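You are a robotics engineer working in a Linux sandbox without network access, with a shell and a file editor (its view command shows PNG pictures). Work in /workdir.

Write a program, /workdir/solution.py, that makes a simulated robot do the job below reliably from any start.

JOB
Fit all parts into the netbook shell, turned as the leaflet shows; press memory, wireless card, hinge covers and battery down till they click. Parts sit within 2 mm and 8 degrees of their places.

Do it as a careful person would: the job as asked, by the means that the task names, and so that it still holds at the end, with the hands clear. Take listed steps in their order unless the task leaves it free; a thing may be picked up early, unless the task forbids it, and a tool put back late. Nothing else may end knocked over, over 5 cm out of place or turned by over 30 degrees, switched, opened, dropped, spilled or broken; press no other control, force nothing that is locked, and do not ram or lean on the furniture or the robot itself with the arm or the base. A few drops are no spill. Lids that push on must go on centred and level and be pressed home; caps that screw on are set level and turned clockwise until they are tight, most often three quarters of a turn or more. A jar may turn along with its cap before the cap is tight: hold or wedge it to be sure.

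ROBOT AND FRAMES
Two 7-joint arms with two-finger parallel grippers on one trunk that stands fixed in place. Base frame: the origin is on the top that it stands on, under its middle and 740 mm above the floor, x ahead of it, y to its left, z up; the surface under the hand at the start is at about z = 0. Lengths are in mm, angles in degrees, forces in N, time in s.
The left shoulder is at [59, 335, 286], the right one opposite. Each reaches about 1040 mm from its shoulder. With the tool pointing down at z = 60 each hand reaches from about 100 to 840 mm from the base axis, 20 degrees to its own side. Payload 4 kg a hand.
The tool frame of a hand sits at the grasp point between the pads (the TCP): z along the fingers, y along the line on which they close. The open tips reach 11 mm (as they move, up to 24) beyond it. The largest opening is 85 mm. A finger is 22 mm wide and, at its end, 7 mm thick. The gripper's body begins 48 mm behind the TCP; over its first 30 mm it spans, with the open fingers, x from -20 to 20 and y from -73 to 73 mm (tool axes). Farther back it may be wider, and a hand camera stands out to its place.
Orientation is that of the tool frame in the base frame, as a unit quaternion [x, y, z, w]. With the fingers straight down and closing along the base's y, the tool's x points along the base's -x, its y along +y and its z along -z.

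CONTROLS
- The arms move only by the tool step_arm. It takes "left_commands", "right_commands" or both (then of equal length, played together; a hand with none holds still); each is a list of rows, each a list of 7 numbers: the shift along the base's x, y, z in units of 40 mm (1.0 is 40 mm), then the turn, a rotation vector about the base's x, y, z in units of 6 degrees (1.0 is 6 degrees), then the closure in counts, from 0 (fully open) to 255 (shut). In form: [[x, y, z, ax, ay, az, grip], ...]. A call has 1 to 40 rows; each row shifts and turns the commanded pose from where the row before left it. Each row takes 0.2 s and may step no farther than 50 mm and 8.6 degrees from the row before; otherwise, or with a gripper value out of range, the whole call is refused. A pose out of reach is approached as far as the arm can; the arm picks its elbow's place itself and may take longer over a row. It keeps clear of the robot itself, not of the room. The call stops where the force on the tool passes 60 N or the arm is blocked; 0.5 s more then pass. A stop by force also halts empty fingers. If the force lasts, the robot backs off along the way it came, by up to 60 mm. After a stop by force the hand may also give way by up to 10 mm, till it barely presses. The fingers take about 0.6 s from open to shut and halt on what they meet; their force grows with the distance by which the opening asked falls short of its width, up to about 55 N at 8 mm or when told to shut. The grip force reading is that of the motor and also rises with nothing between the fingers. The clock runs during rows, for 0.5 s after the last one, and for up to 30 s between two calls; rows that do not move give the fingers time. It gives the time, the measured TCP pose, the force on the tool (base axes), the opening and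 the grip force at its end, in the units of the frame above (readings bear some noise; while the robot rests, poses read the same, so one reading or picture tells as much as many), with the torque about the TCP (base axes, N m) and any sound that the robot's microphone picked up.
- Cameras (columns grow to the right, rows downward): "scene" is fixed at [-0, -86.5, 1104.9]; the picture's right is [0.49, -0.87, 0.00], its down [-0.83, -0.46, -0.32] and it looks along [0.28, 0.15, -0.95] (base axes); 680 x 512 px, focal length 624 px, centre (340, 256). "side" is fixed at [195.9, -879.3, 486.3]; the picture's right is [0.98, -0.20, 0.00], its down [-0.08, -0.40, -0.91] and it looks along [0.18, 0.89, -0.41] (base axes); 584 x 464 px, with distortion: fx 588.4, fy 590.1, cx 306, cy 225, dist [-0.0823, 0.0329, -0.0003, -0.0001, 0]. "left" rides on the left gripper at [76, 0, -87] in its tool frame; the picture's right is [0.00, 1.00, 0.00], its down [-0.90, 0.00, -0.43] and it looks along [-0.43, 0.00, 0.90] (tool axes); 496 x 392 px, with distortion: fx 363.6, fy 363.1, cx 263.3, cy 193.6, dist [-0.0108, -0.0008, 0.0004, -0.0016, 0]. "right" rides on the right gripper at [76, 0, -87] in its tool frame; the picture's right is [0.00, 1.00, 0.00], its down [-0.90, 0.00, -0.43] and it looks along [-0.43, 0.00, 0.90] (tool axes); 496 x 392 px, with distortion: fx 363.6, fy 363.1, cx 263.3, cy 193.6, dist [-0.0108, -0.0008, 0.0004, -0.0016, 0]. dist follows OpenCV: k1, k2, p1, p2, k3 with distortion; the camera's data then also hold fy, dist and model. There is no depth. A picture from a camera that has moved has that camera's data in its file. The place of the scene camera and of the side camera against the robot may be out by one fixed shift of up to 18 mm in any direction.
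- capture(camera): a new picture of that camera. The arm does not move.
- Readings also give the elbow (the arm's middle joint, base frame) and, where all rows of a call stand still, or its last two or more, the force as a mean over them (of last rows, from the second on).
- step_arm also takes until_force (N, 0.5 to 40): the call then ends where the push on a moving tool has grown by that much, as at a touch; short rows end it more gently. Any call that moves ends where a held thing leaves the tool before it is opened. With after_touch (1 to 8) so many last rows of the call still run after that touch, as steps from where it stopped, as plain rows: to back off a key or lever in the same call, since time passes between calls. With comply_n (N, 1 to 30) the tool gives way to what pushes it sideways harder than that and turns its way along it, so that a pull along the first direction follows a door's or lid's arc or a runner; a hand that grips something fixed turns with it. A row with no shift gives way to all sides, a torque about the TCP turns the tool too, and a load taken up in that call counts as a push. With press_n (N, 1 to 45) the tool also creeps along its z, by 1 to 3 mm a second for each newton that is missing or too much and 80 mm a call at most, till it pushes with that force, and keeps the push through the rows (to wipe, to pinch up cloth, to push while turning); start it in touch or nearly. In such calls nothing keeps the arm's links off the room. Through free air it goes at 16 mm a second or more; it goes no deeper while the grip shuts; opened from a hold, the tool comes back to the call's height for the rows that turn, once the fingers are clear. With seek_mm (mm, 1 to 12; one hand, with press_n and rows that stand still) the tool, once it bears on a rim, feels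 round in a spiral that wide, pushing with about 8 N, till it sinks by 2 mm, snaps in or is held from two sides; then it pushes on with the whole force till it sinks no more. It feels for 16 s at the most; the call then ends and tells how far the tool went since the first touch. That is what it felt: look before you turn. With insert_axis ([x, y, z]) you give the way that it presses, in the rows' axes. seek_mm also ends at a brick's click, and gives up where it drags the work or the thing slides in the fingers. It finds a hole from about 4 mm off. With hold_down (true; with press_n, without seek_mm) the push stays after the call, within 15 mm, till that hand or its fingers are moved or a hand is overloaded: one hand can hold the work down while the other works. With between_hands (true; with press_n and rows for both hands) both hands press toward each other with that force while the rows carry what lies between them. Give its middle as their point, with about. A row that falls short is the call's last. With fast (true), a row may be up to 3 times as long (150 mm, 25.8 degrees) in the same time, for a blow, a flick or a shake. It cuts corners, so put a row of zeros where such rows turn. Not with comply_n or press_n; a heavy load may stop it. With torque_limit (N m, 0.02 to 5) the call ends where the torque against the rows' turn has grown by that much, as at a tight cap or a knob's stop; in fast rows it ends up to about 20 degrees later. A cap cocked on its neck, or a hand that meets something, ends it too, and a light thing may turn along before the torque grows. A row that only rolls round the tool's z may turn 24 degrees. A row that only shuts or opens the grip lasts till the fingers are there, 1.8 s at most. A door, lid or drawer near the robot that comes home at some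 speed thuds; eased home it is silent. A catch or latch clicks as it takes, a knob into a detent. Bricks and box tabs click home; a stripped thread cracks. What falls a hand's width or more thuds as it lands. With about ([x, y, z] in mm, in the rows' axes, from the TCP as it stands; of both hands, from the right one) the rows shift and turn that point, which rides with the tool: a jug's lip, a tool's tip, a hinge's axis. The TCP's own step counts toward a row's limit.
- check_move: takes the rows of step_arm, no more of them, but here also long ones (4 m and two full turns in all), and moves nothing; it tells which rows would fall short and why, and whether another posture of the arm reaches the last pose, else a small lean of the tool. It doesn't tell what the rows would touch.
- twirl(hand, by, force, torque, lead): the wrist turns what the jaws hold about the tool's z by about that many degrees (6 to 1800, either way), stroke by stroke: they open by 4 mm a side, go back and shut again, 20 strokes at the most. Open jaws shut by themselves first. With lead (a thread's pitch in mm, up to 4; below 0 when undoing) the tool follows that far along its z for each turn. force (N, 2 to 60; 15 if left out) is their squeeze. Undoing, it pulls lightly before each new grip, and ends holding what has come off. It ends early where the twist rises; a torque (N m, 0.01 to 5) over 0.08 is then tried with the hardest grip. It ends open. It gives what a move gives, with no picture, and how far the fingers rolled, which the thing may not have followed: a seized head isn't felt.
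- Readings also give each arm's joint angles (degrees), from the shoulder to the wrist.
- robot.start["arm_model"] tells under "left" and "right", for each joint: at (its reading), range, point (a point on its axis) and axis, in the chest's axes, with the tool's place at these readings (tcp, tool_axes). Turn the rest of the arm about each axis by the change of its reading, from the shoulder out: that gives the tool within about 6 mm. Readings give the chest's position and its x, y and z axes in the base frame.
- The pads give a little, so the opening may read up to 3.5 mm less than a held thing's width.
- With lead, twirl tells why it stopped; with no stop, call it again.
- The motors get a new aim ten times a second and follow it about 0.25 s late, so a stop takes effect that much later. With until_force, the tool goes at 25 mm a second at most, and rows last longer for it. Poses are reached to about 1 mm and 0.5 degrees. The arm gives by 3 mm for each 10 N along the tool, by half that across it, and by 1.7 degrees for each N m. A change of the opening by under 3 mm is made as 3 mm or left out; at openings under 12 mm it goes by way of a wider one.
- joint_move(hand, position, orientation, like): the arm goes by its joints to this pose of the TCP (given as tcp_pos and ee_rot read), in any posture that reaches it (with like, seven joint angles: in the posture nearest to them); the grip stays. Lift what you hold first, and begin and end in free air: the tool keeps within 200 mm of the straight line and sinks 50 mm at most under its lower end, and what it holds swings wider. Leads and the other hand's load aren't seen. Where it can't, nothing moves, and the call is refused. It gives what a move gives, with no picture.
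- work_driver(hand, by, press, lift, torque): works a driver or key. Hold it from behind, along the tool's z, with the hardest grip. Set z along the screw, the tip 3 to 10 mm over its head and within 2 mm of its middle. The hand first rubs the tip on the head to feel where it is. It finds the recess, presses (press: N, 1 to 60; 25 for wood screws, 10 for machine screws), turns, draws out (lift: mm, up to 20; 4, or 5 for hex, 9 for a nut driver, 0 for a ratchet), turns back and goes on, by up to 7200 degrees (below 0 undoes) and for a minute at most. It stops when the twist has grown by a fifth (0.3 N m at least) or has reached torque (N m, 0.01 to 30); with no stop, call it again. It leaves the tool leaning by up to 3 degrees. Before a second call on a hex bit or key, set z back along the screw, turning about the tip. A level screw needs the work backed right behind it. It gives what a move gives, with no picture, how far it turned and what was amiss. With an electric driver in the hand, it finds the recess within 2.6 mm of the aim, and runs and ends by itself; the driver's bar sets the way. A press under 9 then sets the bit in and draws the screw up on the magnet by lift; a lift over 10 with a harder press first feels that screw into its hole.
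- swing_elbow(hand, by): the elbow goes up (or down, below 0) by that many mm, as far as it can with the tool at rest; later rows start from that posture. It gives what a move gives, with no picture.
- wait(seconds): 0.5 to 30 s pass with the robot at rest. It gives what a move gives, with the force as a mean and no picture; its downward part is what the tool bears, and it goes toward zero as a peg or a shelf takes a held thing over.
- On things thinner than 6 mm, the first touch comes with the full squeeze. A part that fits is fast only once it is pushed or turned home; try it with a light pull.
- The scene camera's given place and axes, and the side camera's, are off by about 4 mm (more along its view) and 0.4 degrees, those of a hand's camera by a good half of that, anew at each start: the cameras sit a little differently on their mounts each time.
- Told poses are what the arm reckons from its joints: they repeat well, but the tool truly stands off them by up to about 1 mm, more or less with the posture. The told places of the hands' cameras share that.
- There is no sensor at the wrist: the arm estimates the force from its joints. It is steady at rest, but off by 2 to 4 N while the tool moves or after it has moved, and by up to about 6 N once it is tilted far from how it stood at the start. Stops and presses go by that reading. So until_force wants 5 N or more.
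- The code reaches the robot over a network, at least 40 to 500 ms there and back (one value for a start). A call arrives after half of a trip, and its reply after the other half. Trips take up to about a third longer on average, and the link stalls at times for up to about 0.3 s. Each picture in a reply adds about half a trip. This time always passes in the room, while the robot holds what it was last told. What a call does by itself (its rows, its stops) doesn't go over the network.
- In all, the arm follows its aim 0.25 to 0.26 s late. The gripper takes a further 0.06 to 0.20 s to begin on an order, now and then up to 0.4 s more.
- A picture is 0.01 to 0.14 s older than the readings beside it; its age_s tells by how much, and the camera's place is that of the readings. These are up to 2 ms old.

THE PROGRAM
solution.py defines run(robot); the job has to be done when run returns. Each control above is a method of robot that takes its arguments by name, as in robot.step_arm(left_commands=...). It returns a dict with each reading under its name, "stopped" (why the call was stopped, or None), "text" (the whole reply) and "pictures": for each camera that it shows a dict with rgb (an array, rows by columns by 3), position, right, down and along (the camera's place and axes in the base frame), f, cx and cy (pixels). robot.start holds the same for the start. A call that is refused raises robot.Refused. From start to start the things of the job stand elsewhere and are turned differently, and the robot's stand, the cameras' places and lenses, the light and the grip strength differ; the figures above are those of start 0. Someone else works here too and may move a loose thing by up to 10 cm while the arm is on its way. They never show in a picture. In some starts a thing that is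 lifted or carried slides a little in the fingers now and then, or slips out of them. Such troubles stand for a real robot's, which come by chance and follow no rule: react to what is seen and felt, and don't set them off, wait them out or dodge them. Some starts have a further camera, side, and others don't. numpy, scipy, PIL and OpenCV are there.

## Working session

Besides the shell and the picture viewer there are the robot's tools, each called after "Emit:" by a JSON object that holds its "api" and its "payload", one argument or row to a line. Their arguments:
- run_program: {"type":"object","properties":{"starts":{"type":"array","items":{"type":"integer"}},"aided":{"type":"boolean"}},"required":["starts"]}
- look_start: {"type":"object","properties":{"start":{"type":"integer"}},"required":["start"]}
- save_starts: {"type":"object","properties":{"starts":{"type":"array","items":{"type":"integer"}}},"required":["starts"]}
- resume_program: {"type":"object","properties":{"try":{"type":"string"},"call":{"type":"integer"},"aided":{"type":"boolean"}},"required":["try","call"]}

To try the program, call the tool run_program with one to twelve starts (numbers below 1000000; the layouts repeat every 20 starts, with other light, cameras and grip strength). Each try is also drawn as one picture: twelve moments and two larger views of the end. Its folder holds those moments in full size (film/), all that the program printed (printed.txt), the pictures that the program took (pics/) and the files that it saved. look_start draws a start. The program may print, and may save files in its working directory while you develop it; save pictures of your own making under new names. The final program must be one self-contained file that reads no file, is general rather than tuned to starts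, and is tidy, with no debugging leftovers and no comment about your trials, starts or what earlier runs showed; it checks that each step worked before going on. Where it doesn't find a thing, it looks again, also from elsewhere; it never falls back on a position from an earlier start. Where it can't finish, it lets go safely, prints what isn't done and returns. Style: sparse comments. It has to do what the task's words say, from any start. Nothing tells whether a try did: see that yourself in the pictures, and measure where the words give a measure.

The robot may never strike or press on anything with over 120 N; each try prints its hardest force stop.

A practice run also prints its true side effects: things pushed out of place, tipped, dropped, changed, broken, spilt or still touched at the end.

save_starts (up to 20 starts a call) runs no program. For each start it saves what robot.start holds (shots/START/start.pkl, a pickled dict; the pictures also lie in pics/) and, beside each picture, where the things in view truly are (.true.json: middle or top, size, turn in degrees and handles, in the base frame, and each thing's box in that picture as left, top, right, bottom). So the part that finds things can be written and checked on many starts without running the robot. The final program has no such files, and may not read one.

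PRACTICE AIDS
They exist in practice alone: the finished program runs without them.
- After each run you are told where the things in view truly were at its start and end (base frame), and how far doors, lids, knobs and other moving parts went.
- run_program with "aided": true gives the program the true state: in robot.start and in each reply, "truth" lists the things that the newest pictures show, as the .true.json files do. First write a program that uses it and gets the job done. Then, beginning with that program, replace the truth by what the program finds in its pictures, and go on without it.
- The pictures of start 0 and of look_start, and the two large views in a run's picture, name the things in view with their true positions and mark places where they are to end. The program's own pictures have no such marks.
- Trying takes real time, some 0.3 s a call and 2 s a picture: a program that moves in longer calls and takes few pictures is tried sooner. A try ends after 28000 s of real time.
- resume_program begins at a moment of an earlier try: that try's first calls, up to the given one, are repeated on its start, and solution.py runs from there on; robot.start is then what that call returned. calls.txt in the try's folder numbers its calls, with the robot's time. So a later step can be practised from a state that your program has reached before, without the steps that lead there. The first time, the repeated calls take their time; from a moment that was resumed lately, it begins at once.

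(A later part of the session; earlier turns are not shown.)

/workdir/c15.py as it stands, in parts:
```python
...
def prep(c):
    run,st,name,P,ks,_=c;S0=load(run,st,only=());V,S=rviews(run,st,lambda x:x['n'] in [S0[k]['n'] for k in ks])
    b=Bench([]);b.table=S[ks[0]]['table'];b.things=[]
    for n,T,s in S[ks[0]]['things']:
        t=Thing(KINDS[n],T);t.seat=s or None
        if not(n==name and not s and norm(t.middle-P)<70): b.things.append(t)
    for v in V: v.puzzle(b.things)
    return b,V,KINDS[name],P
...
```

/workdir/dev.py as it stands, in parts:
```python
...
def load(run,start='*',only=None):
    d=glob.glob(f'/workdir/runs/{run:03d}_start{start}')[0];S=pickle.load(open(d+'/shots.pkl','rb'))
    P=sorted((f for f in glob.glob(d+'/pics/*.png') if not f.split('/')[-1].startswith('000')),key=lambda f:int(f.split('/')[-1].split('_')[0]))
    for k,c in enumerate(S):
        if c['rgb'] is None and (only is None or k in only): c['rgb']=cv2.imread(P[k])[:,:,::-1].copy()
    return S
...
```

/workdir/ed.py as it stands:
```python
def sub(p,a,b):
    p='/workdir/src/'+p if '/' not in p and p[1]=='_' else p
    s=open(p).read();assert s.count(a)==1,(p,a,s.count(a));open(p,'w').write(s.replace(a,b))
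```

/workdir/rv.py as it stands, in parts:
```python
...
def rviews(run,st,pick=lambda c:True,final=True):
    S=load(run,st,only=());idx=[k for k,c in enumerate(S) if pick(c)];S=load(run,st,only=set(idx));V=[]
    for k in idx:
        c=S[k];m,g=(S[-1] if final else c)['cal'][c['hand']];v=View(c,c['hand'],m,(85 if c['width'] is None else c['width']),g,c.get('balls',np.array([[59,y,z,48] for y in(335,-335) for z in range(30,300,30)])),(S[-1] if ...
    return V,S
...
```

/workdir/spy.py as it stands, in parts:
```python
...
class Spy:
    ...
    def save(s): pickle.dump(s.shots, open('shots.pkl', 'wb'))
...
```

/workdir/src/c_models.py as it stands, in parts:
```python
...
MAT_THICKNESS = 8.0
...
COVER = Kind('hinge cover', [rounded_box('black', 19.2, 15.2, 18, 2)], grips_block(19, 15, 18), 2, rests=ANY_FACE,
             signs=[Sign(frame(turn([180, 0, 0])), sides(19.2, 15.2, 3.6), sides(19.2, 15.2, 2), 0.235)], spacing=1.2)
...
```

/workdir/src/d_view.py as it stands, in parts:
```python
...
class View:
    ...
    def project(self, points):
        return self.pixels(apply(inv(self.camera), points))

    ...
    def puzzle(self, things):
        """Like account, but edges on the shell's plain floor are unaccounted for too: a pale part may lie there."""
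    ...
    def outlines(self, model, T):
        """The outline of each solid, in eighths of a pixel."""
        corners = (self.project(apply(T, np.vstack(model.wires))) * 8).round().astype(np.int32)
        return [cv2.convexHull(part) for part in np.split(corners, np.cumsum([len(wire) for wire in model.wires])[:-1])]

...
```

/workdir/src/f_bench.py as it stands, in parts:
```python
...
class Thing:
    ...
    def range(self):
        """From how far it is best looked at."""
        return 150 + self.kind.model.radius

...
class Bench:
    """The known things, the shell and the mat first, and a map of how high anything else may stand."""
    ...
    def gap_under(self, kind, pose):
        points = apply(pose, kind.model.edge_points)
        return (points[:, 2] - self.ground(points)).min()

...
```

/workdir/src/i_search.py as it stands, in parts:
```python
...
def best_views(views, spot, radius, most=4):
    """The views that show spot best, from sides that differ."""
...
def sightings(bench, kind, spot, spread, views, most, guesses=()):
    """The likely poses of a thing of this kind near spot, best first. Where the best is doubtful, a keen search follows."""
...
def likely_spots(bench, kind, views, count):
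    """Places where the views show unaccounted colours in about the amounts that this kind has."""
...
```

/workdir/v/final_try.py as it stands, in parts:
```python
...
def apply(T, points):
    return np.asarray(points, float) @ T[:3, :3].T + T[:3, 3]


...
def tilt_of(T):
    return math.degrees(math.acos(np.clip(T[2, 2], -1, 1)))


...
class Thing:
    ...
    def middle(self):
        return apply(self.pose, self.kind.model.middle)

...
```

View /workdir/v/ih.png

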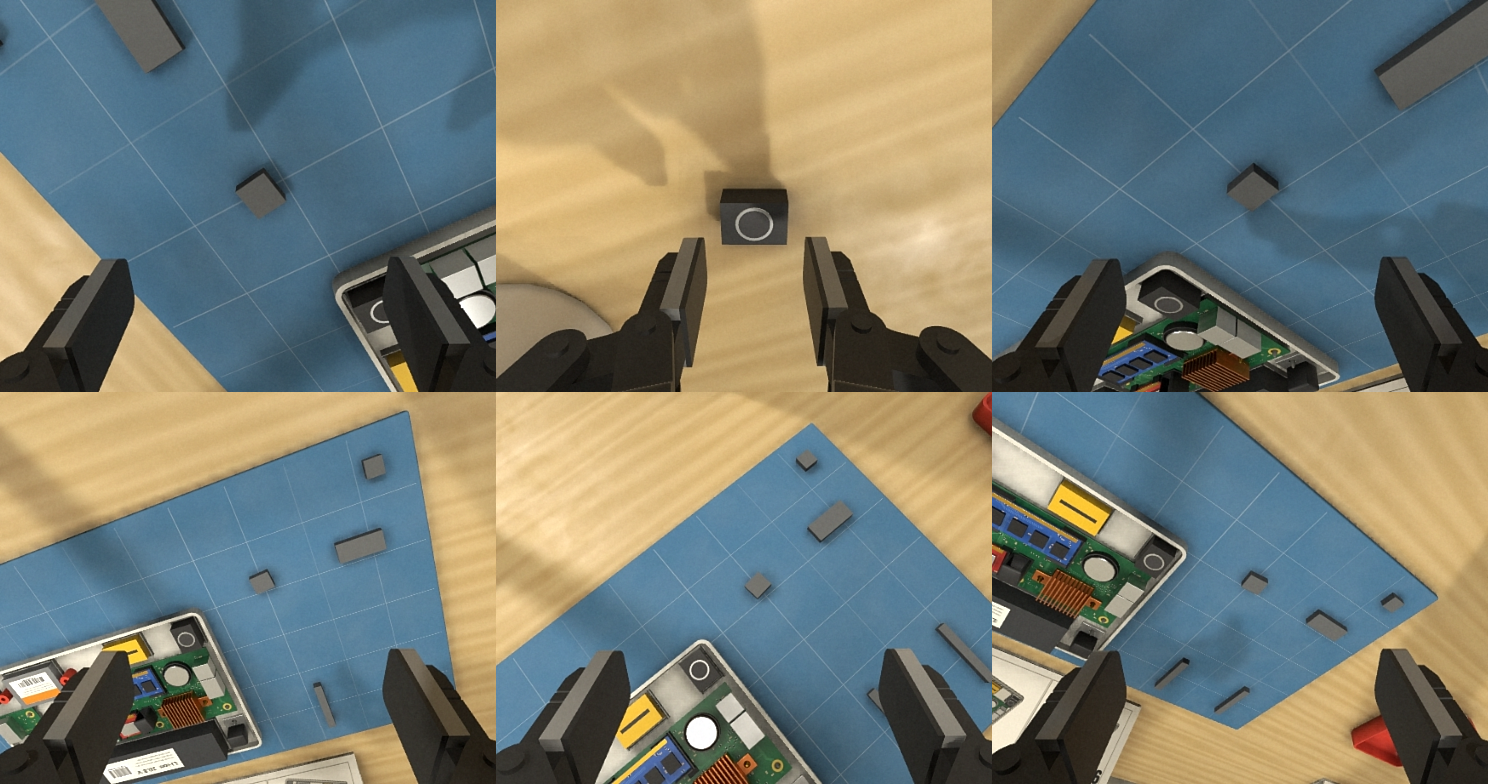

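```bash
cd /workdir && python3 - <<'E'
from PIL import Image
ims=[Image.open('runs/020_start69/pics/%d_left.png'%k) for k in (954,957,960,963,966,969)]
W=Image.new('RGB',(496*3,392*2))
for i,im in enumerate(ims): W.paste(im,(496*(i%3),392*(i//3)))
W.save('v/ih.png')
E
cat src/d_view.py src/f_bench.py; cat c15.py c16.py m21.py
```

```text
# ---------------------------------------------------------------- pictures, and fitting a model's edges to them

MOUNT = frame(turn([0, -25.51, 0]) @ rz(90), (75.75, 0, -86.9))


class View:
    """A hand camera's picture, with the pose of its tool; open marks the pixels that the robot doesn't hide."""

    def __init__(self, picture, side, mount, width, gain, balls=(), shift=0.0):
        self.side = side
        self.rgb = np.ascontiguousarray(picture['rgb'][..., :3])
        self.f = np.array([picture['f'], picture.get('fy', picture['f'])], float)
        self.c = np.array([picture['cx'], picture['cy']], float)
        self.dist = [float(k) for k in picture.get('dist', [0] * 5)]
        axes = np.array([picture['right'], picture['down'], picture['along']], float).T
        self.told = frame(Rotation.from_matrix(axes).as_matrix(), picture['position']) @ inv(MOUNT)
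        self.width = width
        self.size = np.array(self.rgb.shape[1::-1])
        self.adjust(mount, gain, shift)
        hidden = self.silhouette(fingers(round(width)), self.tool, 8).astype(np.uint8)
        for ball in balls:
            q = apply(inv(self.camera), ball[:3])
            if q[2] > ball[3] and q[2] > 0.55 * norm(q):
                rim = q + np.c_[circle(0, 0, 2.1 * ball[3]), np.zeros(16)] @ turn_onto(UP, unit(q)).T
                cv2.fillConvexPoly(hidden, cv2.convexHull(self.pixels(rim).round().astype(np.int32)), 1)
        self.open = np.pad(hidden[1:-1, 1:-1] == 0, 1)

    def adjust(self, mount, gain, shift):
        self.tool = shifted(self.told, shift)
        self.camera = self.tool @ mount
        self.image = cv2.GaussianBlur((self.rgb * gain).astype(np.float32), (0, 0), 0.6)
        glaring = (self.rgb.max(-1) > 248) & (self.rgb.min(-1) > 215)
        self.code = tone_code(np.where(glaring[..., None], COLOURS[STUFFS.index('label')], self.image))

    def columns_and_rows(self, x, y, z):
        z = np.maximum(z, 0.5 * (np.abs(x) + np.abs(y)) + 1e-3)
        x, y = x / z, y / z
        k1, k2, p1, p2, k3 = self.dist
        r = np.minimum(x * x + y * y, 1.5)
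        k = 1 + r * (k1 + r * (k2 + r * k3)) + 2 * (p1 * y + p2 * x)
        return (x * k + p2 * r) * float(self.f[0]) + float(self.c[0]), (y * k + p1 * r) * float(self.f[1]) + float(self.c[1])

    def pixels(self, q):
        """Where points that are given in the camera's frame appear."""
        return np.stack(self.columns_and_rows(*np.moveaxis(q, -1, 0)), -1)

    def project(self, points):
        return self.pixels(apply(inv(self.camera), points))

    def inside(self, uv, margin=3):
        return ((uv >= margin) & (uv <= self.size - 1 - margin)).all(-1)

    def index(self, x, y, z):
        """The numbers of the pixels in which points of the camera's frame appear; those outside fall on the border."""
        (u, v), (columns, rows) = self.columns_and_rows(x, y, z), self.size.tolist()
        return (v + 0.5).clip(0, rows - 1).astype(np.int32) * columns + (u + 0.5).clip(0, columns - 1).astype(np.int32)

    def find(self, points):
        return self.index(*np.moveaxis(apply(inv(self.camera), points), -1, 0))

    def pick(self, layer, points):
        """The values of a layer of this picture where points appear, and whether they do appear."""
        at = self.find(points)
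        return layer.reshape(-1, *layer.shape[2:])[at], self.open.take(at)

    def shows(self, point, radius):
        ring = point + np.c_[circle(0, 0, 2 * radius, 8), np.zeros(8)]
        return self.open.take(self.find(np.vstack([ring, point]))).mean()

    def account(self, things):
        """Notes for each pixel how well the table and these things account for its colour."""
        wood, mat = (LIKENESS[STUFFS.index(stuff)][self.code] for stuff in ('wood', 'mat'))
        paint, areas = np.full(self.code.shape, 255, np.uint8), []
        for thing in sorted(things, key=lambda thing: thing.pose[2, 3]):
            model = thing.kind.model
            if thing.seat or thing.kind is SHELL:
                outlines = self.outlines(model, thing.pose)
                for k in np.argsort([solid.points[:, 2].max() for solid in model.solids]):
                    cv2.fillConvexPoly(paint, outlines[k], int(model.stuffs[k]), shift=3)
            elif thing.kind is MAT:
                wood[cv2.erode(self.silhouette(model, thing.pose).astype(np.uint8), disc(6)) > 0] = 0
            else:
                areas.append((np.unique(model.stuffs), self.silhouette(model, thing.pose, 2)))
        self.known = np.maximum(wood, mat)
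        areas += [([stuff], cv2.dilate((paint == stuff).astype(np.uint8), disc(3)) > 0) for stuff in np.unique(paint[paint < 255])]
        for stuffs, mask in areas:
            self.known[mask] = np.maximum(self.known[mask], LIKENESS[np.ix_(stuffs, self.code[mask])].max(0))
        self.known = cv2.erode(cv2.medianBlur(self.known, 3), disc(1))

    def puzzle(self, things):
        """Like account, but edges on the shell's plain floor are unaccounted for too: a pale part may lie there."""
        self.account(things)
        per_mm = self.f[0] / norm(things[0].middle - self.camera[:3, 3])
        outlines = [outline for thing in things if thing.kind is not MAT for outline in self.outlines(thing.kind.model, thing.pose)]
        floor = np.zeros(self.code.shape, np.uint8)
        for k, outline in enumerate(outlines):
            cv2.fillConvexPoly(floor, outline, int(k == 0), shift=3)
        light = np.log(cv2.GaussianBlur(self.image.mean(-1), (0, 0), 0.8) + 10)
        edges = cv2.erode(floor & self.open, disc(round(2 + 1.2 * per_mm))) & (np.hypot(*np.gradient(light)) > 0.06)
        self.litter = cv2.morphologyEx(edges, cv2.MORPH_CLOSE, disc(round(6 * per_mm))) > 0
        self.known[self.litter] = 0

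    def grain(self):
        """Per pixel: how plainly edges run nearby, as a complex number with twice the angle of their normal."""
        down, right = np.gradient(self.image, axis=(0, 1))
        slope = np.square(right + 1j * down).mean(-1)
        return ndimage.gaussian_filter(slope / (np.abs(slope) + 7.0 ** 2), 1.8).astype(np.complex64)

    def news(self, stuffs, at):
        """How much better these stuffs would account for these pixels."""
        return LIKENESS.take(stuffs * LIKENESS.shape[1] + self.code.take(at)) - self.known.take(at)

    def outlines(self, model, T):
        """The outline of each solid, in eighths of a pixel."""
        corners = (self.project(apply(T, np.vstack(model.wires))) * 8).round().astype(np.int32)
        return [cv2.convexHull(part) for part in np.split(corners, np.cumsum([len(wire) for wire in model.wires])[:-1])]

    def silhouette(self, model, T, grow=0):
        mask = np.zeros(self.rgb.shape[:2], np.uint8)
        for outline in self.outlines(model, T):
            cv2.fillConvexPoly(mask, outline, 1, shift=3)
        return cv2.dilate(mask, disc(grow)) > 0


def disc(radius):
    return cv2.getStructuringElement(cv2.MORPH_ELLIPSE, (2 * radius + 1,) * 2)


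def sample(image, uv):
    uv = uv.astype(np.float32)
    return cv2.remap(image, uv[..., 0], uv[..., 1], cv2.INTER_LINEAR, borderMode=cv2.BORDER_REPLICATE)


class Outline:
    """The edges of a model that a view should show, and how strongly the picture has an edge across each."""

    STEP = 0.5

    def __init__(self, view, model, T, reach, screens=(), most=700):
        self.view, self.model = view, model
        to_camera = inv(view.camera) @ T
        eye = inv(to_camera)[:3, 3]
        rays = model.edge_points - eye
        q = apply(to_camera, model.edge_points)
        front = (np.einsum('nsk,nk->ns', model.sides, rays) < 0).any(1)
        i = np.flatnonzero(front & view.inside(view.pixels(q)) & (q[:, 2] > 30))
        i = i[np.linalg.norm(np.cross(unit(rays[i]), model.edge_ways[i]), axis=1) > 0.3]
        far = np.linalg.norm(rays[i], axis=1)
        across = unit(np.cross(rays[i], model.edge_ways[i])) * (far / view.f[0])[:, None]
        d, stuff, normal = model.cast(eye, unit(np.vstack([rays[i] - 0.3 * across, rays[i] + 0.3 * across])))
        d, stuff, normal = d.reshape(2, -1), stuff.reshape(2, -1), normal.reshape(2, -1, 3)
        crease = (stuff[0] == stuff[1]) & (stuff[0] >= 0) & ((normal[0] * normal[1]).sum(1) < 0.8)
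        keep = (np.abs(d - far).min(0) < 1.2) & (d.min(0) > far - 1.5) & ((stuff[0] != stuff[1]) | crease)
        for other, place, berth in screens:
            A = inv(place) @ T
            for side in (-2.0, 2.0):
                k = np.flatnonzero(keep)
                aside = unit(rays[i[k]] + side * across[k]) @ A[:3, :3].T
                keep[k] = other.cast(apply(A, eye), aside)[0] > far[k] + berth
        k = np.flatnonzero(keep)
        if len(k) > most:
            k = k[np.linspace(0, len(k) - 1, most).astype(int)]
        self.index, self.stuff, self.crease = i[k], stuff[:, k], crease[k]
        self.points = model.edge_points[self.index]
        self.uv = view.pixels(q[self.index])
        ahead = view.pixels(apply(to_camera, self.points + 0.5 * model.edge_ways[self.index]))
        along = unit(ahead - self.uv)
        self.normal = np.c_[-along[:, 1], along[:, 0]]
        beside = view.pixels(apply(to_camera, self.points + across[k])) - self.uv
        self.normal *= np.sign((beside * self.normal).sum(1))[:, None]
        self.offsets = np.arange(-reach - 1, reach + 1.01, self.STEP)
        if len(k):
            self.measure(along)

    def measure(self, along):
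        s = np.r_[self.offsets[0] - self.STEP, self.offsets, self.offsets[-1] + self.STEP]
        line = self.uv[:, None] + s[None, :, None] * self.normal[:, None]
        colour = sum(sample(self.view.image, line + t * along[:, None]) for t in (-1.2, 0, 1.2)) / 3
        slope = (colour[:, 2:] - colour[:, :-2]) / (2 * self.STEP)
        self.slope = np.linalg.norm(slope, axis=2) / math.sqrt(3)
        known = ~np.isin(self.stuff, [-1, *map(STUFFS.index, ('metal', 'mirror', 'hole'))]).any(0) & ~self.crease
        expected = unit(COLOURS[self.stuff[1]] - COLOURS[self.stuff[0]])
        signed = np.maximum(np.einsum('nsk,nk->ns', slope, expected), 0) / math.sqrt(3)
        self.slope[known] = signed[known]
        g = self.slope
        peak = (g[:, 1:-1] > g[:, :-2]) & (g[:, 1:-1] >= g[:, 2:]) & (g[:, 1:-1] > 1.2)
        bend = np.minimum(g[:, :-2] - 2 * g[:, 1:-1] + g[:, 2:], -1e-6)
        self.spots = self.offsets[1:-1] + np.clip((g[:, :-2] - g[:, 2:]) / (2 * bend), -0.5, 0.5) * self.STEP
        self.strength = peak * g[:, 1:-1] ** 2 / (g[:, 1:-1] ** 2 + 7.0 ** 2)

    def match(self, T, spread):
        """Per edge point: how far off the best picture edge lies (px), its weight, and its change with a twist."""
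        to_camera = inv(self.view.camera) @ T
        q = apply(to_camera, self.points)
        now = ((self.view.pixels(q) - self.uv) * self.normal).sum(1)
        off = self.spots - now[:, None]
        merit = self.strength / (1 + (off / spread) ** 2) ** 2
        best = merit.argmax(1)
        rows = np.arange(len(best))
        n = self.normal * self.view.f / q[:, 2:]
        g = np.c_[n, -(n * q[:, :2]).sum(1) / q[:, 2]] @ to_camera[:3, :3]
        weight = merit[rows, best] * np.where(self.crease, 0.5, 1.0)
        return off[rows, best], weight, np.c_[g, np.radians(np.cross(self.points, g))]


Fit = collections.namedtuple('Fit', 'pose score count')


def fit_edges(model, T, views, spreads=(4, 2, 1), slack=(5, 5, 5, 10, 10, 10), screens=None, prior=None):
    """Refines pose T. slack is how far (mm, degrees; the model's axes) the pose is expected to lie from prior."""
    prior = T if prior is None else prior
    stiffness = np.diag(1 / np.square(slack)) if np.ndim(slack) == 1 else slack
    for spread in spreads:
        outlines = [Outline(v, model, T, round(2 * spread + 1), screens(v) if screens else ()) for v in views]
        outlines = [o for o in outlines if len(o.points)]
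        if not outlines:
            return Fit(T, 0.0, 0)
        for width in spread * np.array([1.5, 1.2, 1.0, 0.8, 0.7]):
            info, pull = np.zeros((6, 6)), np.zeros(6)
            for outline in outlines:
                off, weight, J = outline.match(T, width)
                weight = weight * min(1.0, 120 / len(weight)) / max(width, 1.0) ** 2
                info += J.T @ (J * weight[:, None])
                pull += J.T @ (off * weight)
            T = nudged(T, np.linalg.solve(info + stiffness, pull + stiffness @ twist_between(T, prior)))
    weights = np.concatenate([o.match(T, 1.2)[1] for o in outlines])
    worth = np.concatenate([np.where(o.crease, 0.5, 1.0) for o in outlines])
    return Fit(T, weights.sum() / worth.sum(), len(weights))


def likeliest(model, T, views, screens):
    """The flat pose within a few mm of T in which most edges meet picture edges; a fit alone may take a neighbouring one."""
    steps = np.arange(-6, 6.1, 0.5)
    twists = np.array([[[x, y, 0, 0, 0, yaw] for x in steps for y in steps] for yaw in np.arange(-2, 2.1, 0.25)])
    totals = np.full(twists.shape[:2], 1e-6)
    for view in views:
        outline = Outline(view, model, T, 20, screens(view))
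        if len(outline.points):
            merit = ndimage.gaussian_filter1d(outline.strength, 2, axis=1) * np.where(outline.crease, 0.5, 1.0)[:, None]
            change = outline.match(T, 1)[2]
            for total, shifts in zip(totals, twists):
                at = (change @ shifts.T - outline.offsets[1]) / Outline.STEP + 0.5
                total += np.take_along_axis(merit, at.clip(0, merit.shape[1] - 1).astype(int), 1).sum(0)
    totals /= 1 + np.square(twists * [1, 1, 0, 0, 0, 2]).sum(-1) / 250
    return nudged(T, twists.reshape(-1, 6)[totals.argmax()])


def stiffness_in(T, point, slack):
    """For a thing at T in some frame: the stiffness that lets point (in that frame) stray by slack along its axes."""
    R, c = T[:3, :3], apply(inv(T), point)
    A = np.block([[R, R @ np.radians(np.cross(np.eye(3), c)).T], [np.zeros((3, 3)), R]])
    return A.T @ np.diag(1 / np.square(slack)) @ A

# ---------------------------------------------------------------- what stands on the bench

UNSEEN = 285.0


class Thing:
    def __init__(self, kind, pose):
        self.kind, self.pose = kind, pose
        self.seat = None
        self.studied = False
        self.refused = False

    @property
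    def range(self):
        """From how far it is best looked at."""
        return 150 + self.kind.model.radius

    @property
    def middle(self):
        return apply(self.pose, self.kind.model.middle)

    def cloud(self):
        return apply(self.pose, self.kind.model.seen_from_above(self.pose))


class Seat:
    """A part's place: on which thing, where in its frame, and how high the walls or pegs round it stand."""

    def __init__(self, kind, on, x, y, z, rim):
        self.kind, self.on, self.place, self.rim = kind, on, flat(x, y, z), rim
        self.thing = None
        self.clicked = False
        self.refusals = 0

    def poses(self):
        return [self.on.thing.pose @ self.place @ T for T in self.kind.alike()]

    def nearest(self, T):
        """The pose in this seat that is turned most like T."""
        best = max(self.poses(), key=lambda S: np.trace(S[:3, :3].T @ T[:3, :3]))
        best = raised(best, CLICK_TRAVEL * (self.kind in CLICKING and not self.clicked))
        return best if self.kind.turns else best @ flat(0, 0, 0, yaw_of(inv(best) @ T))

    def takes(self, T):
        """Whether a part in this pose lies in this seat."""
        off = apply(T - self.nearest(T), self.kind.model.box)
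        return norm(off.mean(0)[:2]) < 1.3 and abs(off.mean(0)[2]) < 1.4 and np.linalg.norm(off, axis=1).max() < 2.2


def leaflet_seats(shell):
    """The places in the order in which the leaflet fills them."""
    board = Seat(BOARD, shell, -53, -8, 5.7, 6.5)
    hinges = [Seat(HINGE, shell, x, 62, 3.5, 7.5) for x in (-114, 114)]
    return [Seat(SPEAKER, shell, -114, -71, 3.5, 3), Seat(SPEAKER, shell, 114, -71, 3.5, 3),
            Seat(READER, shell, -50, -72, 3.6, 3), Seat(DRIVE, shell, 55, -64, 3.4, 3.1),
            Seat(PORT, shell, 102, -24, 5.8, 6.2), Seat(INLET, shell, 117, 20, 3.4, 3.1),
            Seat(BUFFER, shell, 19, -64, 3.1, 10), Seat(BUFFER, shell, 91, -64, 3.1, 10),
            board,
            Seat(COIN, board, -32, -24, 3.1, 1.9), Seat(WIRELESS, board, 46, 22, 4.3, 1.5), Seat(MEMORY, board, 24, -24, 4.4, 1.5),
            Seat(FAN, shell, 52, 9, 3.4, 3.1), Seat(SINK, board, -22, 17, 3.4, 8.1),
            *hinges, *[Seat(COVER, hinge, 0, 0, 2.6, 14.5) for hinge in hinges],
            Seat(BATTERY, shell, 0, 63, 4.2, 2)]


class Bench:
    """The known things, the shell and the mat first, and a map of how high anything else may stand."""

    CELL = 5.0
    CORNER = np.array([-500.0, -1200.0])
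    SHAPE = (360, 480)

    def __init__(self, posts):
        self.things = []
        self.mistaken = []
        self.table = 0.0
        self.rng = np.random.default_rng(0)
        self.grid = self.CORNER + self.CELL * (np.moveaxis(np.indices(self.SHAPE), 0, -1) + 0.5)
        self.posts = np.zeros(self.SHAPE)
        for middle, radius, height in posts:
            self.posts[np.linalg.norm(self.grid - middle[:2], axis=-1) < radius] = height
        self.uneven = np.zeros(self.SHAPE, bool)
        self.barred = self.posts
        self.leaflet = np.zeros(self.SHAPE)
        self.hull = np.maximum(self.posts, UNSEEN)

    def place_wall(self, shell):
        """Keeps the arms away from whatever stands behind the leaflet."""
        behind = (self.grid - shell[:2, 3]) @ shell[:2, 1] * np.sign(shell[:2, 1] @ shell[:2, 3]) - 345
        self.barred = np.maximum(self.posts, np.where(behind > 0, UNSEEN + 12 * behind, 0))
        self.hull = np.maximum(self.barred, UNSEEN)

    def loose(self):
        return [thing for thing in self.things if thing.kind.grips and not thing.seat]

    def cells(self, points):
        ij = np.clip((points[..., :2] - self.CORNER) // self.CELL, 0, np.array(self.SHAPE) - 1).astype(int)
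        return ij[..., 0], ij[..., 1]

    def screens(self, kind, pose, own=(), below=()):
        """What may hide a thing's edges, each with the distance behind an edge within which it spoils that edge."""
        def listed(view):
            found, eye = own_fingers(view), view.camera[:3, 3]
            for other in self.things:
                a, b = apply(pose, kind.model.middle) - eye, other.middle - eye
                if (other not in own and other.kind is not MAT
                        and norm(unit(a) - unit(b)) < kind.model.radius / norm(a) + other.kind.model.radius / norm(b)):
                    found.append((other.kind.model, other.pose, -0.5 if other in below or other.kind is SHELL else 2.0))
            return found
        return listed

    def ground(self, points):
        """The height of the table, the mat or the shell's floor under these points."""
        heights = np.full(points.shape[:-1], self.table)
        for thing, thickness in zip(self.things, (FLOOR, MAT_THICKNESS)):
            spots = (points[..., :2] - thing.pose[:2, 3]) @ thing.pose[:2, :2]
            heights[(np.abs(spots) < thing.kind.model.high[:2]).all(-1)] += thickness
        return heights

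    def gap_under(self, kind, pose):
        points = apply(pose, kind.model.edge_points)
        return (points[:, 2] - self.ground(points)).min()

    def heights(self, without=None):
        heights = np.maximum(self.hull, self.table)
        for thing in self.things:
            if thing is not without:
                points = thing.cloud()
                np.maximum.at(heights, self.cells(points), points[:, 2])
        return ndimage.grey_dilation(heights, 3)

    def headroom(self, heights, poses, points):
        """Per pose: how far these points of the hand stay above everything."""
        poses = np.array(poses)
        p = points @ poses[:, :3, :3].transpose(0, 2, 1) + poses[:, None, :3, 3]
        return (p[..., 2] - heights[self.cells(p)]).min(1)

    def cloud(self, middle, reach, without=None):
        """Points on everything near middle, the table included."""
        steps = np.arange(-reach, reach, 3.0)
        ground = np.stack(np.meshgrid(middle[0] + steps, middle[1] + steps, [0.0]), -1).reshape(-1, 3)
        ground[:, 2] = np.maximum(self.hull[self.cells(ground)], self.table)
        points = np.vstack([ground] + [t.cloud() for t in self.things if t is not without
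                                       and norm(t.middle - middle) < 1.5 * reach + t.kind.model.radius])
        return points[(np.abs(points[:, :2] - middle[:2]) < reach).all(1)]
from at2 import *
from c11 import things_at, rviews
import dev
def grain(v,s):
    dy,dx=np.gradient(v.image,axis=(0,1));g=((dx+1j*dy)**2).mean(-1);g=g/(np.abs(g)+49)
    return ndimage.gaussian_filter(g.astype(np.complex64),s)
def edge_match(model,poses,views,most):
    step=max(1,len(model.edge_points)//most)
    points=np.c_[model.edge_points,np.ones(len(model.edge_points))][::step].T.astype(np.float32)
    ways,sides=model.edge_ways[::step].T.astype(np.float32),model.sides[::step].transpose(1,2,0).astype(np.float32)
    gained,length=np.zeros(len(poses)),np.zeros(len(poses))
    for view in views:
        A=(inv(view.camera)@poses).astype(np.float32)
        to_eye=-np.einsum('njk,nj->nk',A[:,:3,:3],A[:,:3,3])
        (x,y,z),(dx,dy,dz)=([A[:,k,:len(p)]@p for k in range(3)] for p in (points,ways))
        along,at=dx-dz*x/z+1j*(dy-dz*y/z),view.index(x,y,z)
        shown=((to_eye@sides).max(0)>0)&view.open.take(at)
        gained+=(shown*np.maximum(-(view.grain.take(at)*along.conj()**2).real,0)).sum(1)
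        length+=(shown*np.abs(along)**2).sum(1)
    return gained/np.maximum(length,1)
def rough2(bench,kind,spot,spread,views,W=2,n=500,kept=6,tries=14,its=11,tilt=16,wide=1,rests=None):
    table,rng=bench.table,bench.rng
    lowest=bench.ground(circle(*spot[:2],2*(kind.model.radius+spread))).min()-table
    def merit(states,most):
        poses=poses_from(kind,states,table);g,a=colour_match(kind.model,poses,views,most)
        return g/np.maximum(a,1)+W*edge_match(kind.model,poses,views,most)
    groups=np.array(list(itertools.product(range(len(kind.rests)),(0,1))))
    rest,tilted=np.repeat(groups,n,0).T;N=len(rest)
    states=np.c_[rng.normal(spot[:2],spread,(N,2)),rng.choice([0,8,8,15],N).clip(lowest),rng.uniform(0,360,N),rng.normal(0,tilt,(N,2))*tilted[:,None],rest]
    scores=merit(states,120)
    best=(np.argsort(-scores.reshape(-1,n))[:,:kept]+n*np.arange(len(groups))[:,None]).ravel()
    states,tilted=states[best],tilted[best]
    for scale in np.geomspace(1,0.1,its):
        steps=rng.normal(0,scale,(len(states),tries,7))*[spread/2+1,spread/2+1,4,14,tilt/2,tilt/2,0]
        steps*=rng.random(steps.shape)<0.6;steps[:,:,4:6]*=tilted[:,None,None];steps[:,0]=0
        trials=states[:,None]+steps
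        trials[...,2]=np.clip(trials[...,2],max(0,lowest-2),32);trials[...,4:6]=np.clip(trials[...,4:6],-50,50)
        scores=merit(trials.reshape(-1,7),120).reshape(-1,tries)
        states,scores=trials[np.arange(len(states)),scores.argmax(1)],scores.max(1)
    poses,found=poses_from(kind,states,table),[]
    for k in np.argsort(-scores):
        if not any(kind.apart(poses[k],T)<2.5+kind.model.radius/12 for T,t in found): found.append((poses[k],True))
        if len(found)==10: break
    return found
CASES=pickle.load(open('v/cases.pkl','rb'));CASES=[CASES[i] for i in (18,19,20,24,25)]+[(19,77,'hinge',np.array([527.7,-382,14.]),[241,242,243],''),(19,77,'hinge',np.array([526.6,-382,17.4]),[247,248,249],''),(18,68,'hinge',np.array([407,47.7,12.6]),[200,201,202],''),(19,77,'hinge',np.array([305.4,239.5,17]),[217,218,219],'')]
def prep(c):
    run,st,name,P,ks,_=c;S0=load(run,st,only=());V,S=rviews(run,st,lambda x:x['n'] in [S0[k]['n'] for k in ks])
    b=Bench([]);b.table=S[ks[0]]['table'];b.things=[]
    for n,T,s in S[ks[0]]['things']:
        t=Thing(KINDS[n],T);t.seat=s or None
        if not(n==name and not s and norm(t.middle-P)<70): b.things.append(t)
    for v in V: v.puzzle(b.things)
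    return b,V,KINDS[name],P
if __name__=='__main__':
  old=dev.rough_poses;data=[prep(c) for c in CASES]
  for spec in sys.argv[1:]:
    kw=eval('dict(%s)'%spec) if spec!='old' else None;s=kw.pop('s',1.5) if kw is not None else 1.5
    dev.rough_poses=old if kw is None else lambda *a:rough2(*a,**kw);t=time.time();out=[]
    for b,V,kind,P in data:
        for v in V: v.grain=grain(v,s)
        r=[]
        for seed in range(4):
            b.rng=np.random.default_rng(seed);x=sightings(b,kind,P,4,V,10)[0];r.append('%2.0f/%2.0f'%(100*x.edges,100*x.quality))
        out.append(' '.join(r))
    print(spec,'%.1fs'%((time.time()-t)/4/len(data)));print('   '+' | '.join(out[:5]));print('   '+' | '.join(out[5:]),flush=True)
from c15 import *
C=pickle.load(open('v/cases.pkl','rb'))+CASES[5:]+[(18,66,'flash drive',np.array([401,-193,22.]),[59,60,61],''),(19,75,'wireless card',np.array([355,-130,30.]),[145,146,147],'')]
for i,c in list(enumerate(C))[int(sys.argv[1])::2]:
    b,V,kind,P=prep(c);r=[];t=time.time()
    for seed in range(3):
        b.rng=np.random.default_rng(seed);x=sightings(b,kind,P,4,V,10)[0];r.append('%2.0f/%3.0f t%3.0f z%2.0f'%(100*x.edges,100*x.quality,tilt_of(x.pose),x.middle[2]))
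    print('%2d %d %d %-14s'%(i,*c[:3]),c[5][-22:],' | '.join(r),'%.1fs'%((time.time()-t)/3),flush=True)
from rv import *
def rjob(run,st,k):
    """job with the hull charted from the survey, things as at picture k"""
    V,S=rviews(run,st,lambda c:c['tag'] in('first','over','survey','calib') and not any(s for _,_,s in c['things']))
    first=next(c for c in S if c['tag'].startswith('inspect'))
    r=Fake(st%20);j=Job(r);b=j.bench;b.table=first['table'];b.things=[Thing(KINDS[n],T) for n,T,_ in first['things']];j.shell.thing=b.things[0]
    b.place_wall(b.things[0].pose);j.chart(V)
    b.things=[Thing(KINDS[n],T) for n,T,_ in S[k]['things']];j.shell.thing=b.things[0]
    for t,(n,T,s) in zip(b.things,S[k]['things']):
        if s:
            seat=min((x for x in j.seats if x.kind is t.kind and not x.thing and x.on.thing),key=lambda x:norm(x.poses()[0][:3,3]-T[:3,3]),default=None)
            if seat: seat.thing,t.seat=t,seat
    return j,V,S
def hullpic(b,name='v/a.png'):
    h=b.heights();im=cv2.applyColorMap((np.clip(h/285,0,1)**.4*255).astype(np.uint8),cv2.COLORMAP_TURBO)[80:280,110:370][::-1,::-1]
    cv2.imwrite(name,cv2.resize(im,None,fx=4,fy=4,interpolation=cv2.INTER_NEAREST))
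if __name__=='__main__':
    j,V,S=rjob(15,13,76);b=j.bench;hullpic(b)
    th=next(t for t in b.loose() if t.kind is PORT);seat=next(s for s in j.seats if s.kind is PORT)
    p=Planner(b,j.hands,th,collections.Counter());print(p.straight(seat),p.detour(seat),len(list(p.takes(42))))
    print(b.heights(th)[b.cells(th.middle)],b.hull[b.cells(th.middle)])
    V2,_=rviews(15,13,lambda c:c['n']==334);v=V2[0];cv2.imwrite('v/b.png',draw(v,[(MAT.model,b.things[1].pose)],2))Traceback (most recent call last):
  File "<stdin>", line 2, in <module>
    fp = builtins.open(filename, "rb")
FileNotFoundError: [Errno 2] No such file or directory: 'runs/020_start69/pics/954_left.png'
```

View /workdir/v/ih.png

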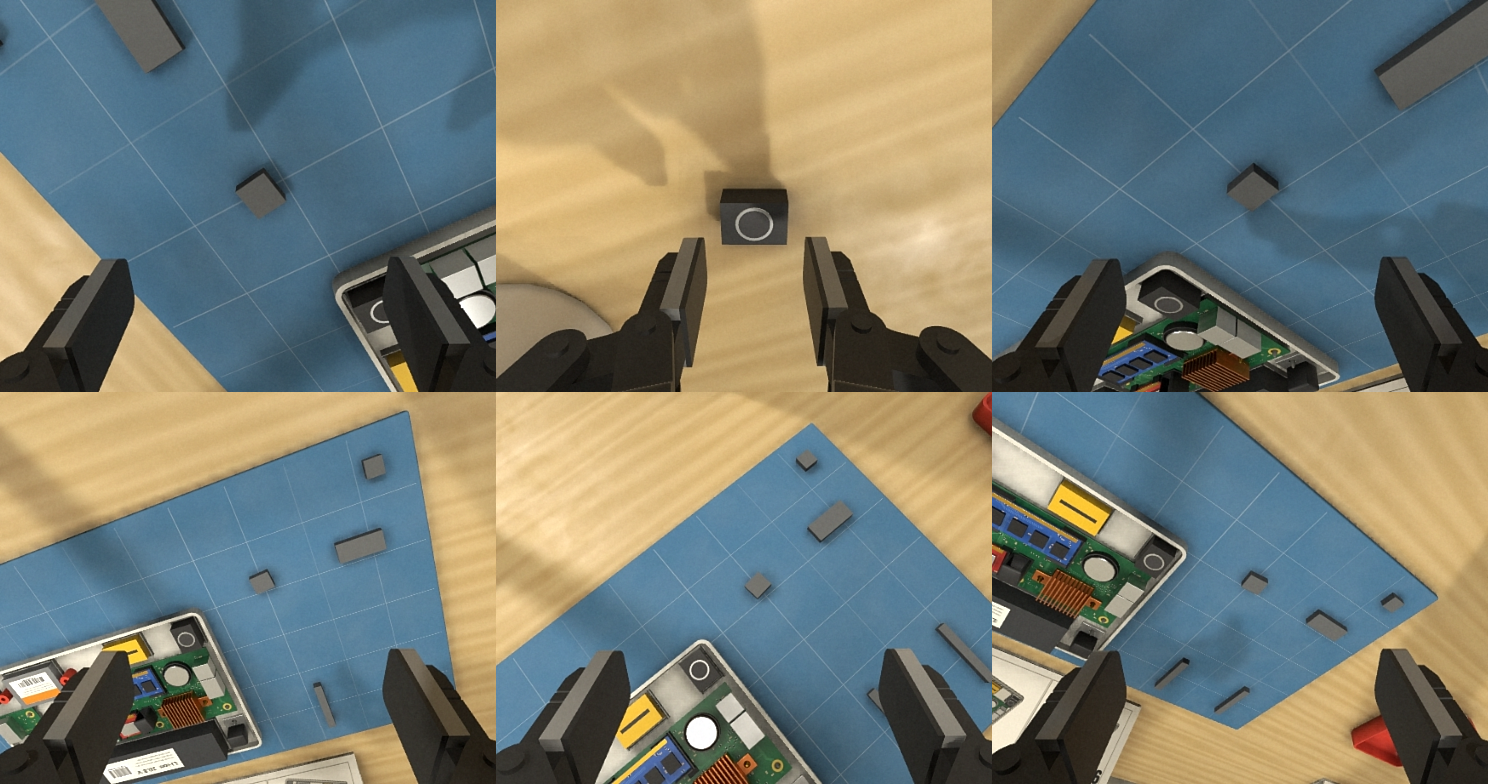

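```bash
cd /workdir && export OMP_NUM_THREADS=1 OPENBLAS_NUM_THREADS=1 && cat at2.py; cat > c19.py <<'E'
from c15 import *
c=(20,69,'hinge cover',np.array([411.3,40,25.5]),[218,219,220],'')
b,V,kind,P=prep(c)
x=sightings(b,kind,P,4,V,10)
for s in x[:4]: print(s.middle.round(1),round(tilt_of(s.pose)),'c%.2f e%.2f s%.2f o%.2f q%.2f'%(s.colours,s.edges,s.spill,s.oddness,s.quality))
rows=[]
for v in V:
    u=v.project(x[0].middle).astype(int);sl=np.s_[max(0,u[1]-60):u[1]+60,max(0,u[0]-60):u[0]+60]
    a=cv2.resize(np.clip(v.rgb[sl]*1.5,0,255).astype(np.uint8),(480,480),interpolation=cv2.INTER_CUBIC)[...,::-1].copy()
    for o in v.outlines(kind.model,x[0].pose): cv2.polylines(a,[((o[:,0]/8-[sl[1].start,sl[0].start]+.5)*4).astype(np.int32)],True,(0,255,255),1)
    k=cv2.resize((np.dstack([v.known[sl]]*3)*255).astype(np.uint8),(480,480),interpolation=cv2.INTER_NEAREST)
    rows.append(np.vstack([a,k]))
cv2.imwrite('v/ih.png',np.hstack(rows))
E
python3 c19.py
```

```text
# at2.py run start x y z radius pics : brightened crops
from ih import *
def crops(run,st,P,R,ks,size=220,gamma=.5):
    ims=[];S=load(run,st,only=set(ks))
    for k in ks:
        c=S[k];m,g=c['cal'][c['hand']];v=View(c,c['hand'],m,(85 if c['width'] is None else c['width']),g)
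        p=v.project(P);r=R*v.f[0]/norm(P-v.camera[:3,3]);f=size/2/r;A=np.array([[f,0,size/2-f*p[0]],[0,f,size/2-f*p[1]]])
        im=cv2.warpAffine((255*np.clip(v.rgb[:,:,::-1]/(170 if gamma<1 else 255),0,1)**gamma).astype(np.uint8),A,(size,size),flags=cv2.INTER_CUBIC)
        im=cv2.rotate(im,cv2.ROTATE_180);cv2.putText(im,f'{st}/{k} {c["tag"][:8]}',(3,14),0,.5,(0,0,255),1);ims.append(im)
    return ims
if __name__=='__main__':
    a=sys.argv;sheet(crops(int(a[1]),int(a[2]),np.array(a[3:6],float),float(a[6]),[int(k) for k in a[7:]]),5)
[411.3  34.7  25.4] 90 c0.37 e0.42 s0.03 o0.13 q0.60
[411.3  34.7  25.5] 90 c0.37 e0.41 s0.03 o0.13 q0.60
[411.3  34.7  25.5] 90 c0.36 e0.41 s0.03 o0.13 q0.60
[411.3  34.7  25.5] 90 c0.36 e0.41 s0.03 o0.13 q0.60
```

View /workdir/v/ih.png

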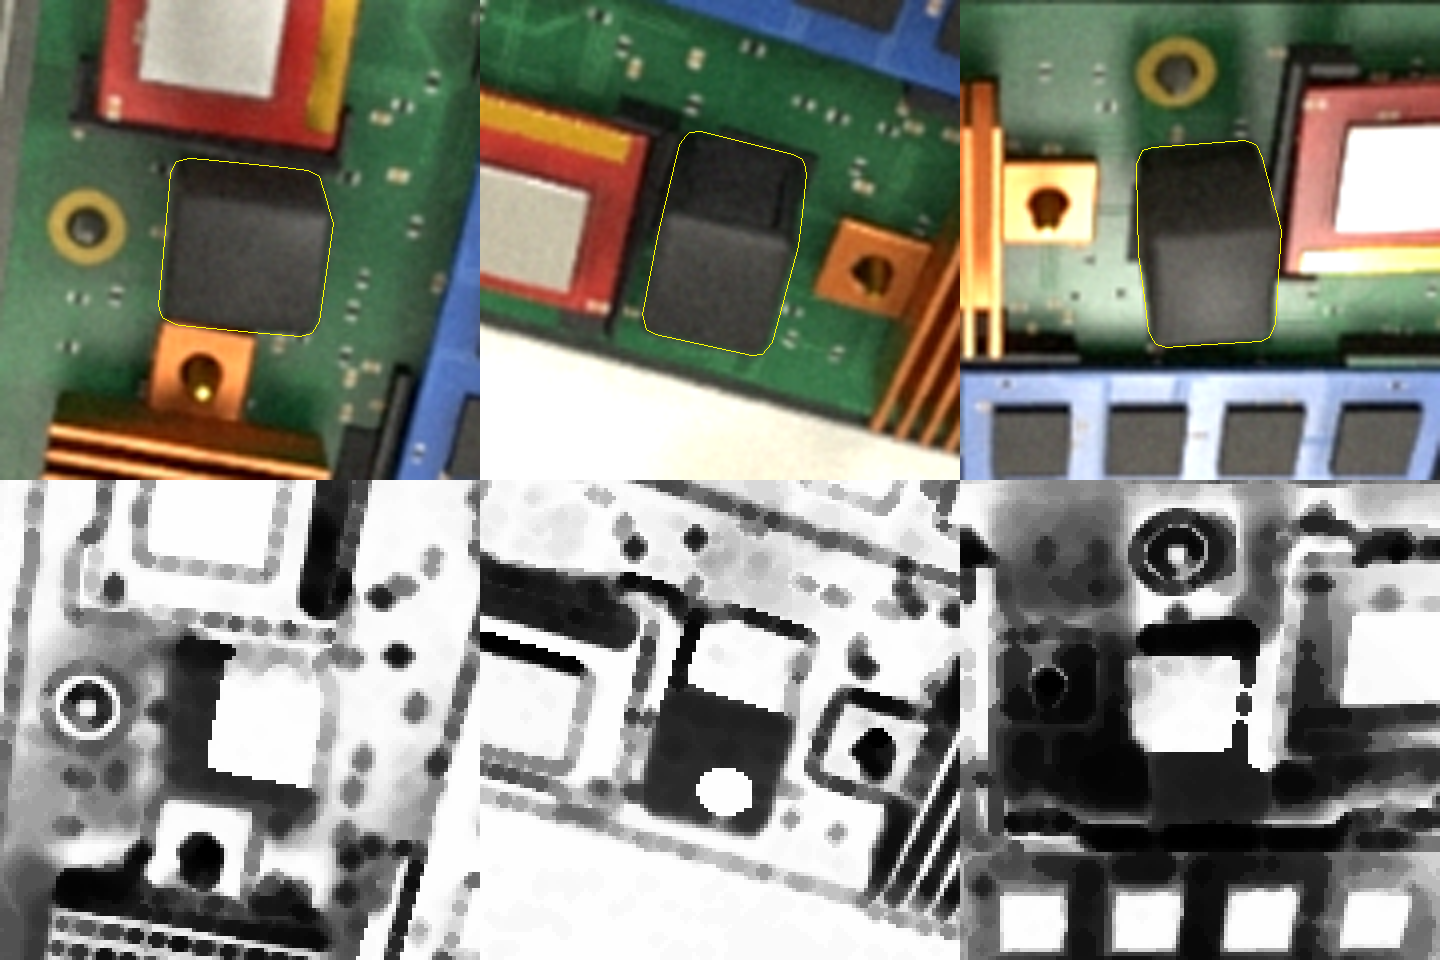

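```bash
cd /workdir && export OMP_NUM_THREADS=1 OPENBLAS_NUM_THREADS=1 && python3 - <<'E'
from ed import sub
sub('f_bench.py',"""    def gap_under(self, kind, pose):
        points = apply(pose, kind.model.edge_points)
        return (points[:, 2] - self.ground(points)).min()
""","""    def gap_under(self, kind, pose):
        \"\"\"How far a thing is above the ground; over the shell it may lie on other parts, so no gap counts there.\"\"\"
        points = apply(pose, kind.model.edge_points)
        ground = self.ground(points)
        return (points[:, 2] - ground).min(initial=0.0 if ground.min() > self.table + MAT_THICKNESS else math.inf)
""")
E
grep -n "FLOOR =" src/*.py; python3 c19.py; cat > c20.py <<'E'
from c15 import *
S0=load(20,69,only=())
for ks in ([221,222,223],list(range(260,272)),list(range(272,296))):
    V,S=rviews(20,69,lambda x:x['n'] in [S0[k]['n'] for k in ks])
    b=Bench([]);b.table=S[ks[0]]['table'];b.things=[]
    for n,T,s in S[ks[0]]['things']:
        t=Thing(KINDS[n],T);t.seat=s or None;b.things.append(t)
    for v in V: v.puzzle(b.things)
    print([p.round() for p in likely_spots(b,COVER,V,6)])
    P=np.array([411.3,34.7,25.5]);ch=best_views(V,P,17)
    for s in sightings(b,COVER,P,5,ch,6)[:1]: print(len(ch),s.middle.round(1),round(tilt_of(s.pose)),'c%.2f e%.2f s%.2f o%.2f q%.2f'%(s.colours,s.edges,s.spill,s.oddness,s.quality))
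E
python3 c20.py; sed -n 1,46p src/b_stuff.py; grep -n "def board_solids" -A22 src/c_models.py
```

```text
src/c_models.py:2:FLOOR = 3.0
[411.3  34.7  25.4] 90 c0.37 e0.42 s0.03 o0.05 q0.69
[411.3  34.7  25.5] 90 c0.37 e0.41 s0.03 o0.05 q0.68
[411.3  34.7  25.5] 90 c0.36 e0.41 s0.03 o0.05 q0.68
[411.3  34.7  25.5] 90 c0.36 e0.41 s0.03 o0.05 q0.68
[array([312., 198.,  18.]), array([452., 282.,  18.]), array([418., 138.,  18.]), array([522., 152.,  18.]), array([ 442., -122.,   18.]), array([438., 128.,  18.])]
3 [411.3  34.1  25. ] 0 c0.11 e0.50 s0.00 o0.00 q0.61
[array([308., 278.,  18.]), array([308., 198.,  18.]), array([308., 302.,  18.]), array([248., 312.,  18.]), array([452., 292.,  18.]), array([482., 292.,  18.])]
3 [411.1  34.   26.2] 90 c0.11 e0.43 s0.01 o0.05 q0.48
[array([308., 198.,  18.]), array([308., 278.,  18.]), array([308., 302.,  18.]), array([458., 292.,  18.]), array([488., 298.,  18.]), array([248., 318.,  18.])]
3 [410.8  33.9  25.8] 90 c0.16 e0.47 s0.01 o0.05 q0.57

# ---------------------------------------------------------------- what the things look like

# Per stuff: its colour, how much darker and brighter light and shade make it, and how much its saturation varies.
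LOOKS = {
    'black': ((61, 60, 58), 0.25, 1.6, 0.03), 'white': ((208, 207, 199), 0.55, 1.2, 0.01),
    'grey': ((104, 103, 101), 0.45, 1.15, 0.03), 'metal': ((186, 185, 183), 0.33, 1.4, 0.05),
    'green': ((55, 102, 66), 0.5, 1.25, 0.13), 'gold': ((212, 183, 95), 0.6, 1.2, 0.11),
    'red': ((168, 58, 50), 0.35, 1.2, 0.25), 'purple': ((122, 70, 142), 0.35, 1.2, 0.15),
    'yellow': ((212, 176, 54), 0.4, 1.15, 0.19), 'orange': ((216, 132, 54), 0.5, 1.15, 0.19),
    'copper': ((135, 74, 40), 0.35, 1.7, 0.17), 'blue': ((70, 98, 160), 0.5, 1.2, 0.1),
    'mat': ((75, 112, 142), 0.5, 1.25, 0.04), 'wood': ((186, 160, 117), 0.42, 1.25, 0.05),
    'hole': ((46, 45, 43), 0.2, 1.7, 0.05), 'label': ((215, 214, 207), 0.55, 1.2, 0.01),
    'print': ((131, 130, 128), 0.4, 1.7, 0.01), 'worktop': ((150, 150, 144), 0.5, 1.3, 0.02),
    'mirror': ((172, 163, 146), 0.4, 1.5, 0.12),
}
STUFFS = list(LOOKS)
COLOURS = np.array([look[0] for look in LOOKS.values()], float)
TONE_LOW, TONE_STEP, TONE_BINS = np.array([2.6, -1.0, -1.5]), np.array([0.1, 0.02, 0.02]), (32, 128, 128)


def tone_of(rgb):
    """Brightness, redness and blueness, all as logarithms."""
    r, g, b = np.moveaxis(np.log(rgb + 10), -1, 0)
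    return np.stack([(r + g + b) / 3, r - g, b - g], -1)


def tone_code(rgb):
    bins = ((tone_of(rgb) - TONE_LOW) / TONE_STEP).astype(np.int32)
    return np.ravel_multi_index(np.moveaxis(bins, -1, 0), TONE_BINS, mode='clip').astype(np.int32)


def likeness_of(colour, darkest, brightest, spread):
    """Per tone code, from 0 to 1: how much it looks like this stuff."""
    light, red, blue = np.ix_(*[low + step * (np.arange(n) + 0.5) for low, step, n in zip(TONE_LOW, TONE_STEP, TONE_BINS)])
    low, usual, high = tone_of(np.outer([darkest, 1, brightest], colour))[:, 0]
    shaded = tone_of((np.exp(light[..., None]) - 10) / (np.exp(usual) - 10) * colour)
    red, blue, hue = red - shaded[..., 1], blue - shaded[..., 2], np.arctan2(shaded[..., 2], shaded[..., 1])
    grain = 0.02 + 1.3 / np.exp(light)
    far = (((light - np.clip(light, low, high)) / 0.1) ** 2
           + ((red * np.cos(hue) + blue * np.sin(hue)) / (grain + spread)) ** 2
           + ((blue * np.cos(hue) - red * np.sin(hue)) / (grain + 0.3 * spread)) ** 2)
    return (1 / (1 + (far / 6) ** 2)).astype(np.float32).ravel()


LIKENESS = np.array([likeness_of(*look) for look in LOOKS.values()])
60:def board_solids():
61-    holder = circle(-32, -24, 25.1)
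62-    return ([box('green', 0, 0, 140, 86, 0, 2), box('label', -22, 17, 24, 24, 2, 3.2),
63-             box('metal', -62, -4, 16, 26, 2, 14), box('metal', -62, -25, 16, 17, 2, 15),
64-             box('black', 24, -24, 50.2, 16.2, 2, 4), box('black', 46, 22, 22.1, 16.1, 2, 4),
65-             box('black', 18, 12, 12, 12, 2, 2.5), prism('metal', circle(-32, -24, 19.4, 20), 2, 3.3),
66-             peg('hole', -45, 17, 2, 11.5), peg('hole', 1, 17, 2, 11.5)]
67-            + [wall('black', holder[k - 1], holder[k], 2, 5) for k in range(len(holder))]
68-            + socket(24, -24, 67.7, 30, 16.2) + socket(46, 22, 30, 27, 5.4)
69-            + holes([(-62, 34), (16, 34), (62, -2)], 2, 4.5, 9.3))
70-
71-
72-def rounded_box(stuff, w, d, h, r):
73-    ways = unit(list(itertools.product((0, 1), repeat=3))[1:])
74-    corner = np.array([w, d, h]) / 2 - r + r * ways
75-    return Solid(np.vstack([corner * signs for signs in itertools.product((-1, 1), repeat=3)]) + UP * h / 2, stuff)
76-
77-
78-def tapered(stuff, w, d, z0, z1, z2, inset):
79-    return stack(stuff, (oblong(0, 0, w, d), z0), (oblong(0, 0, w, d), z1), (oblong(0, 0, w - 2 * inset, d - 2 * inset), z2))
80-
81-
82-def tip_reach(width):
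```

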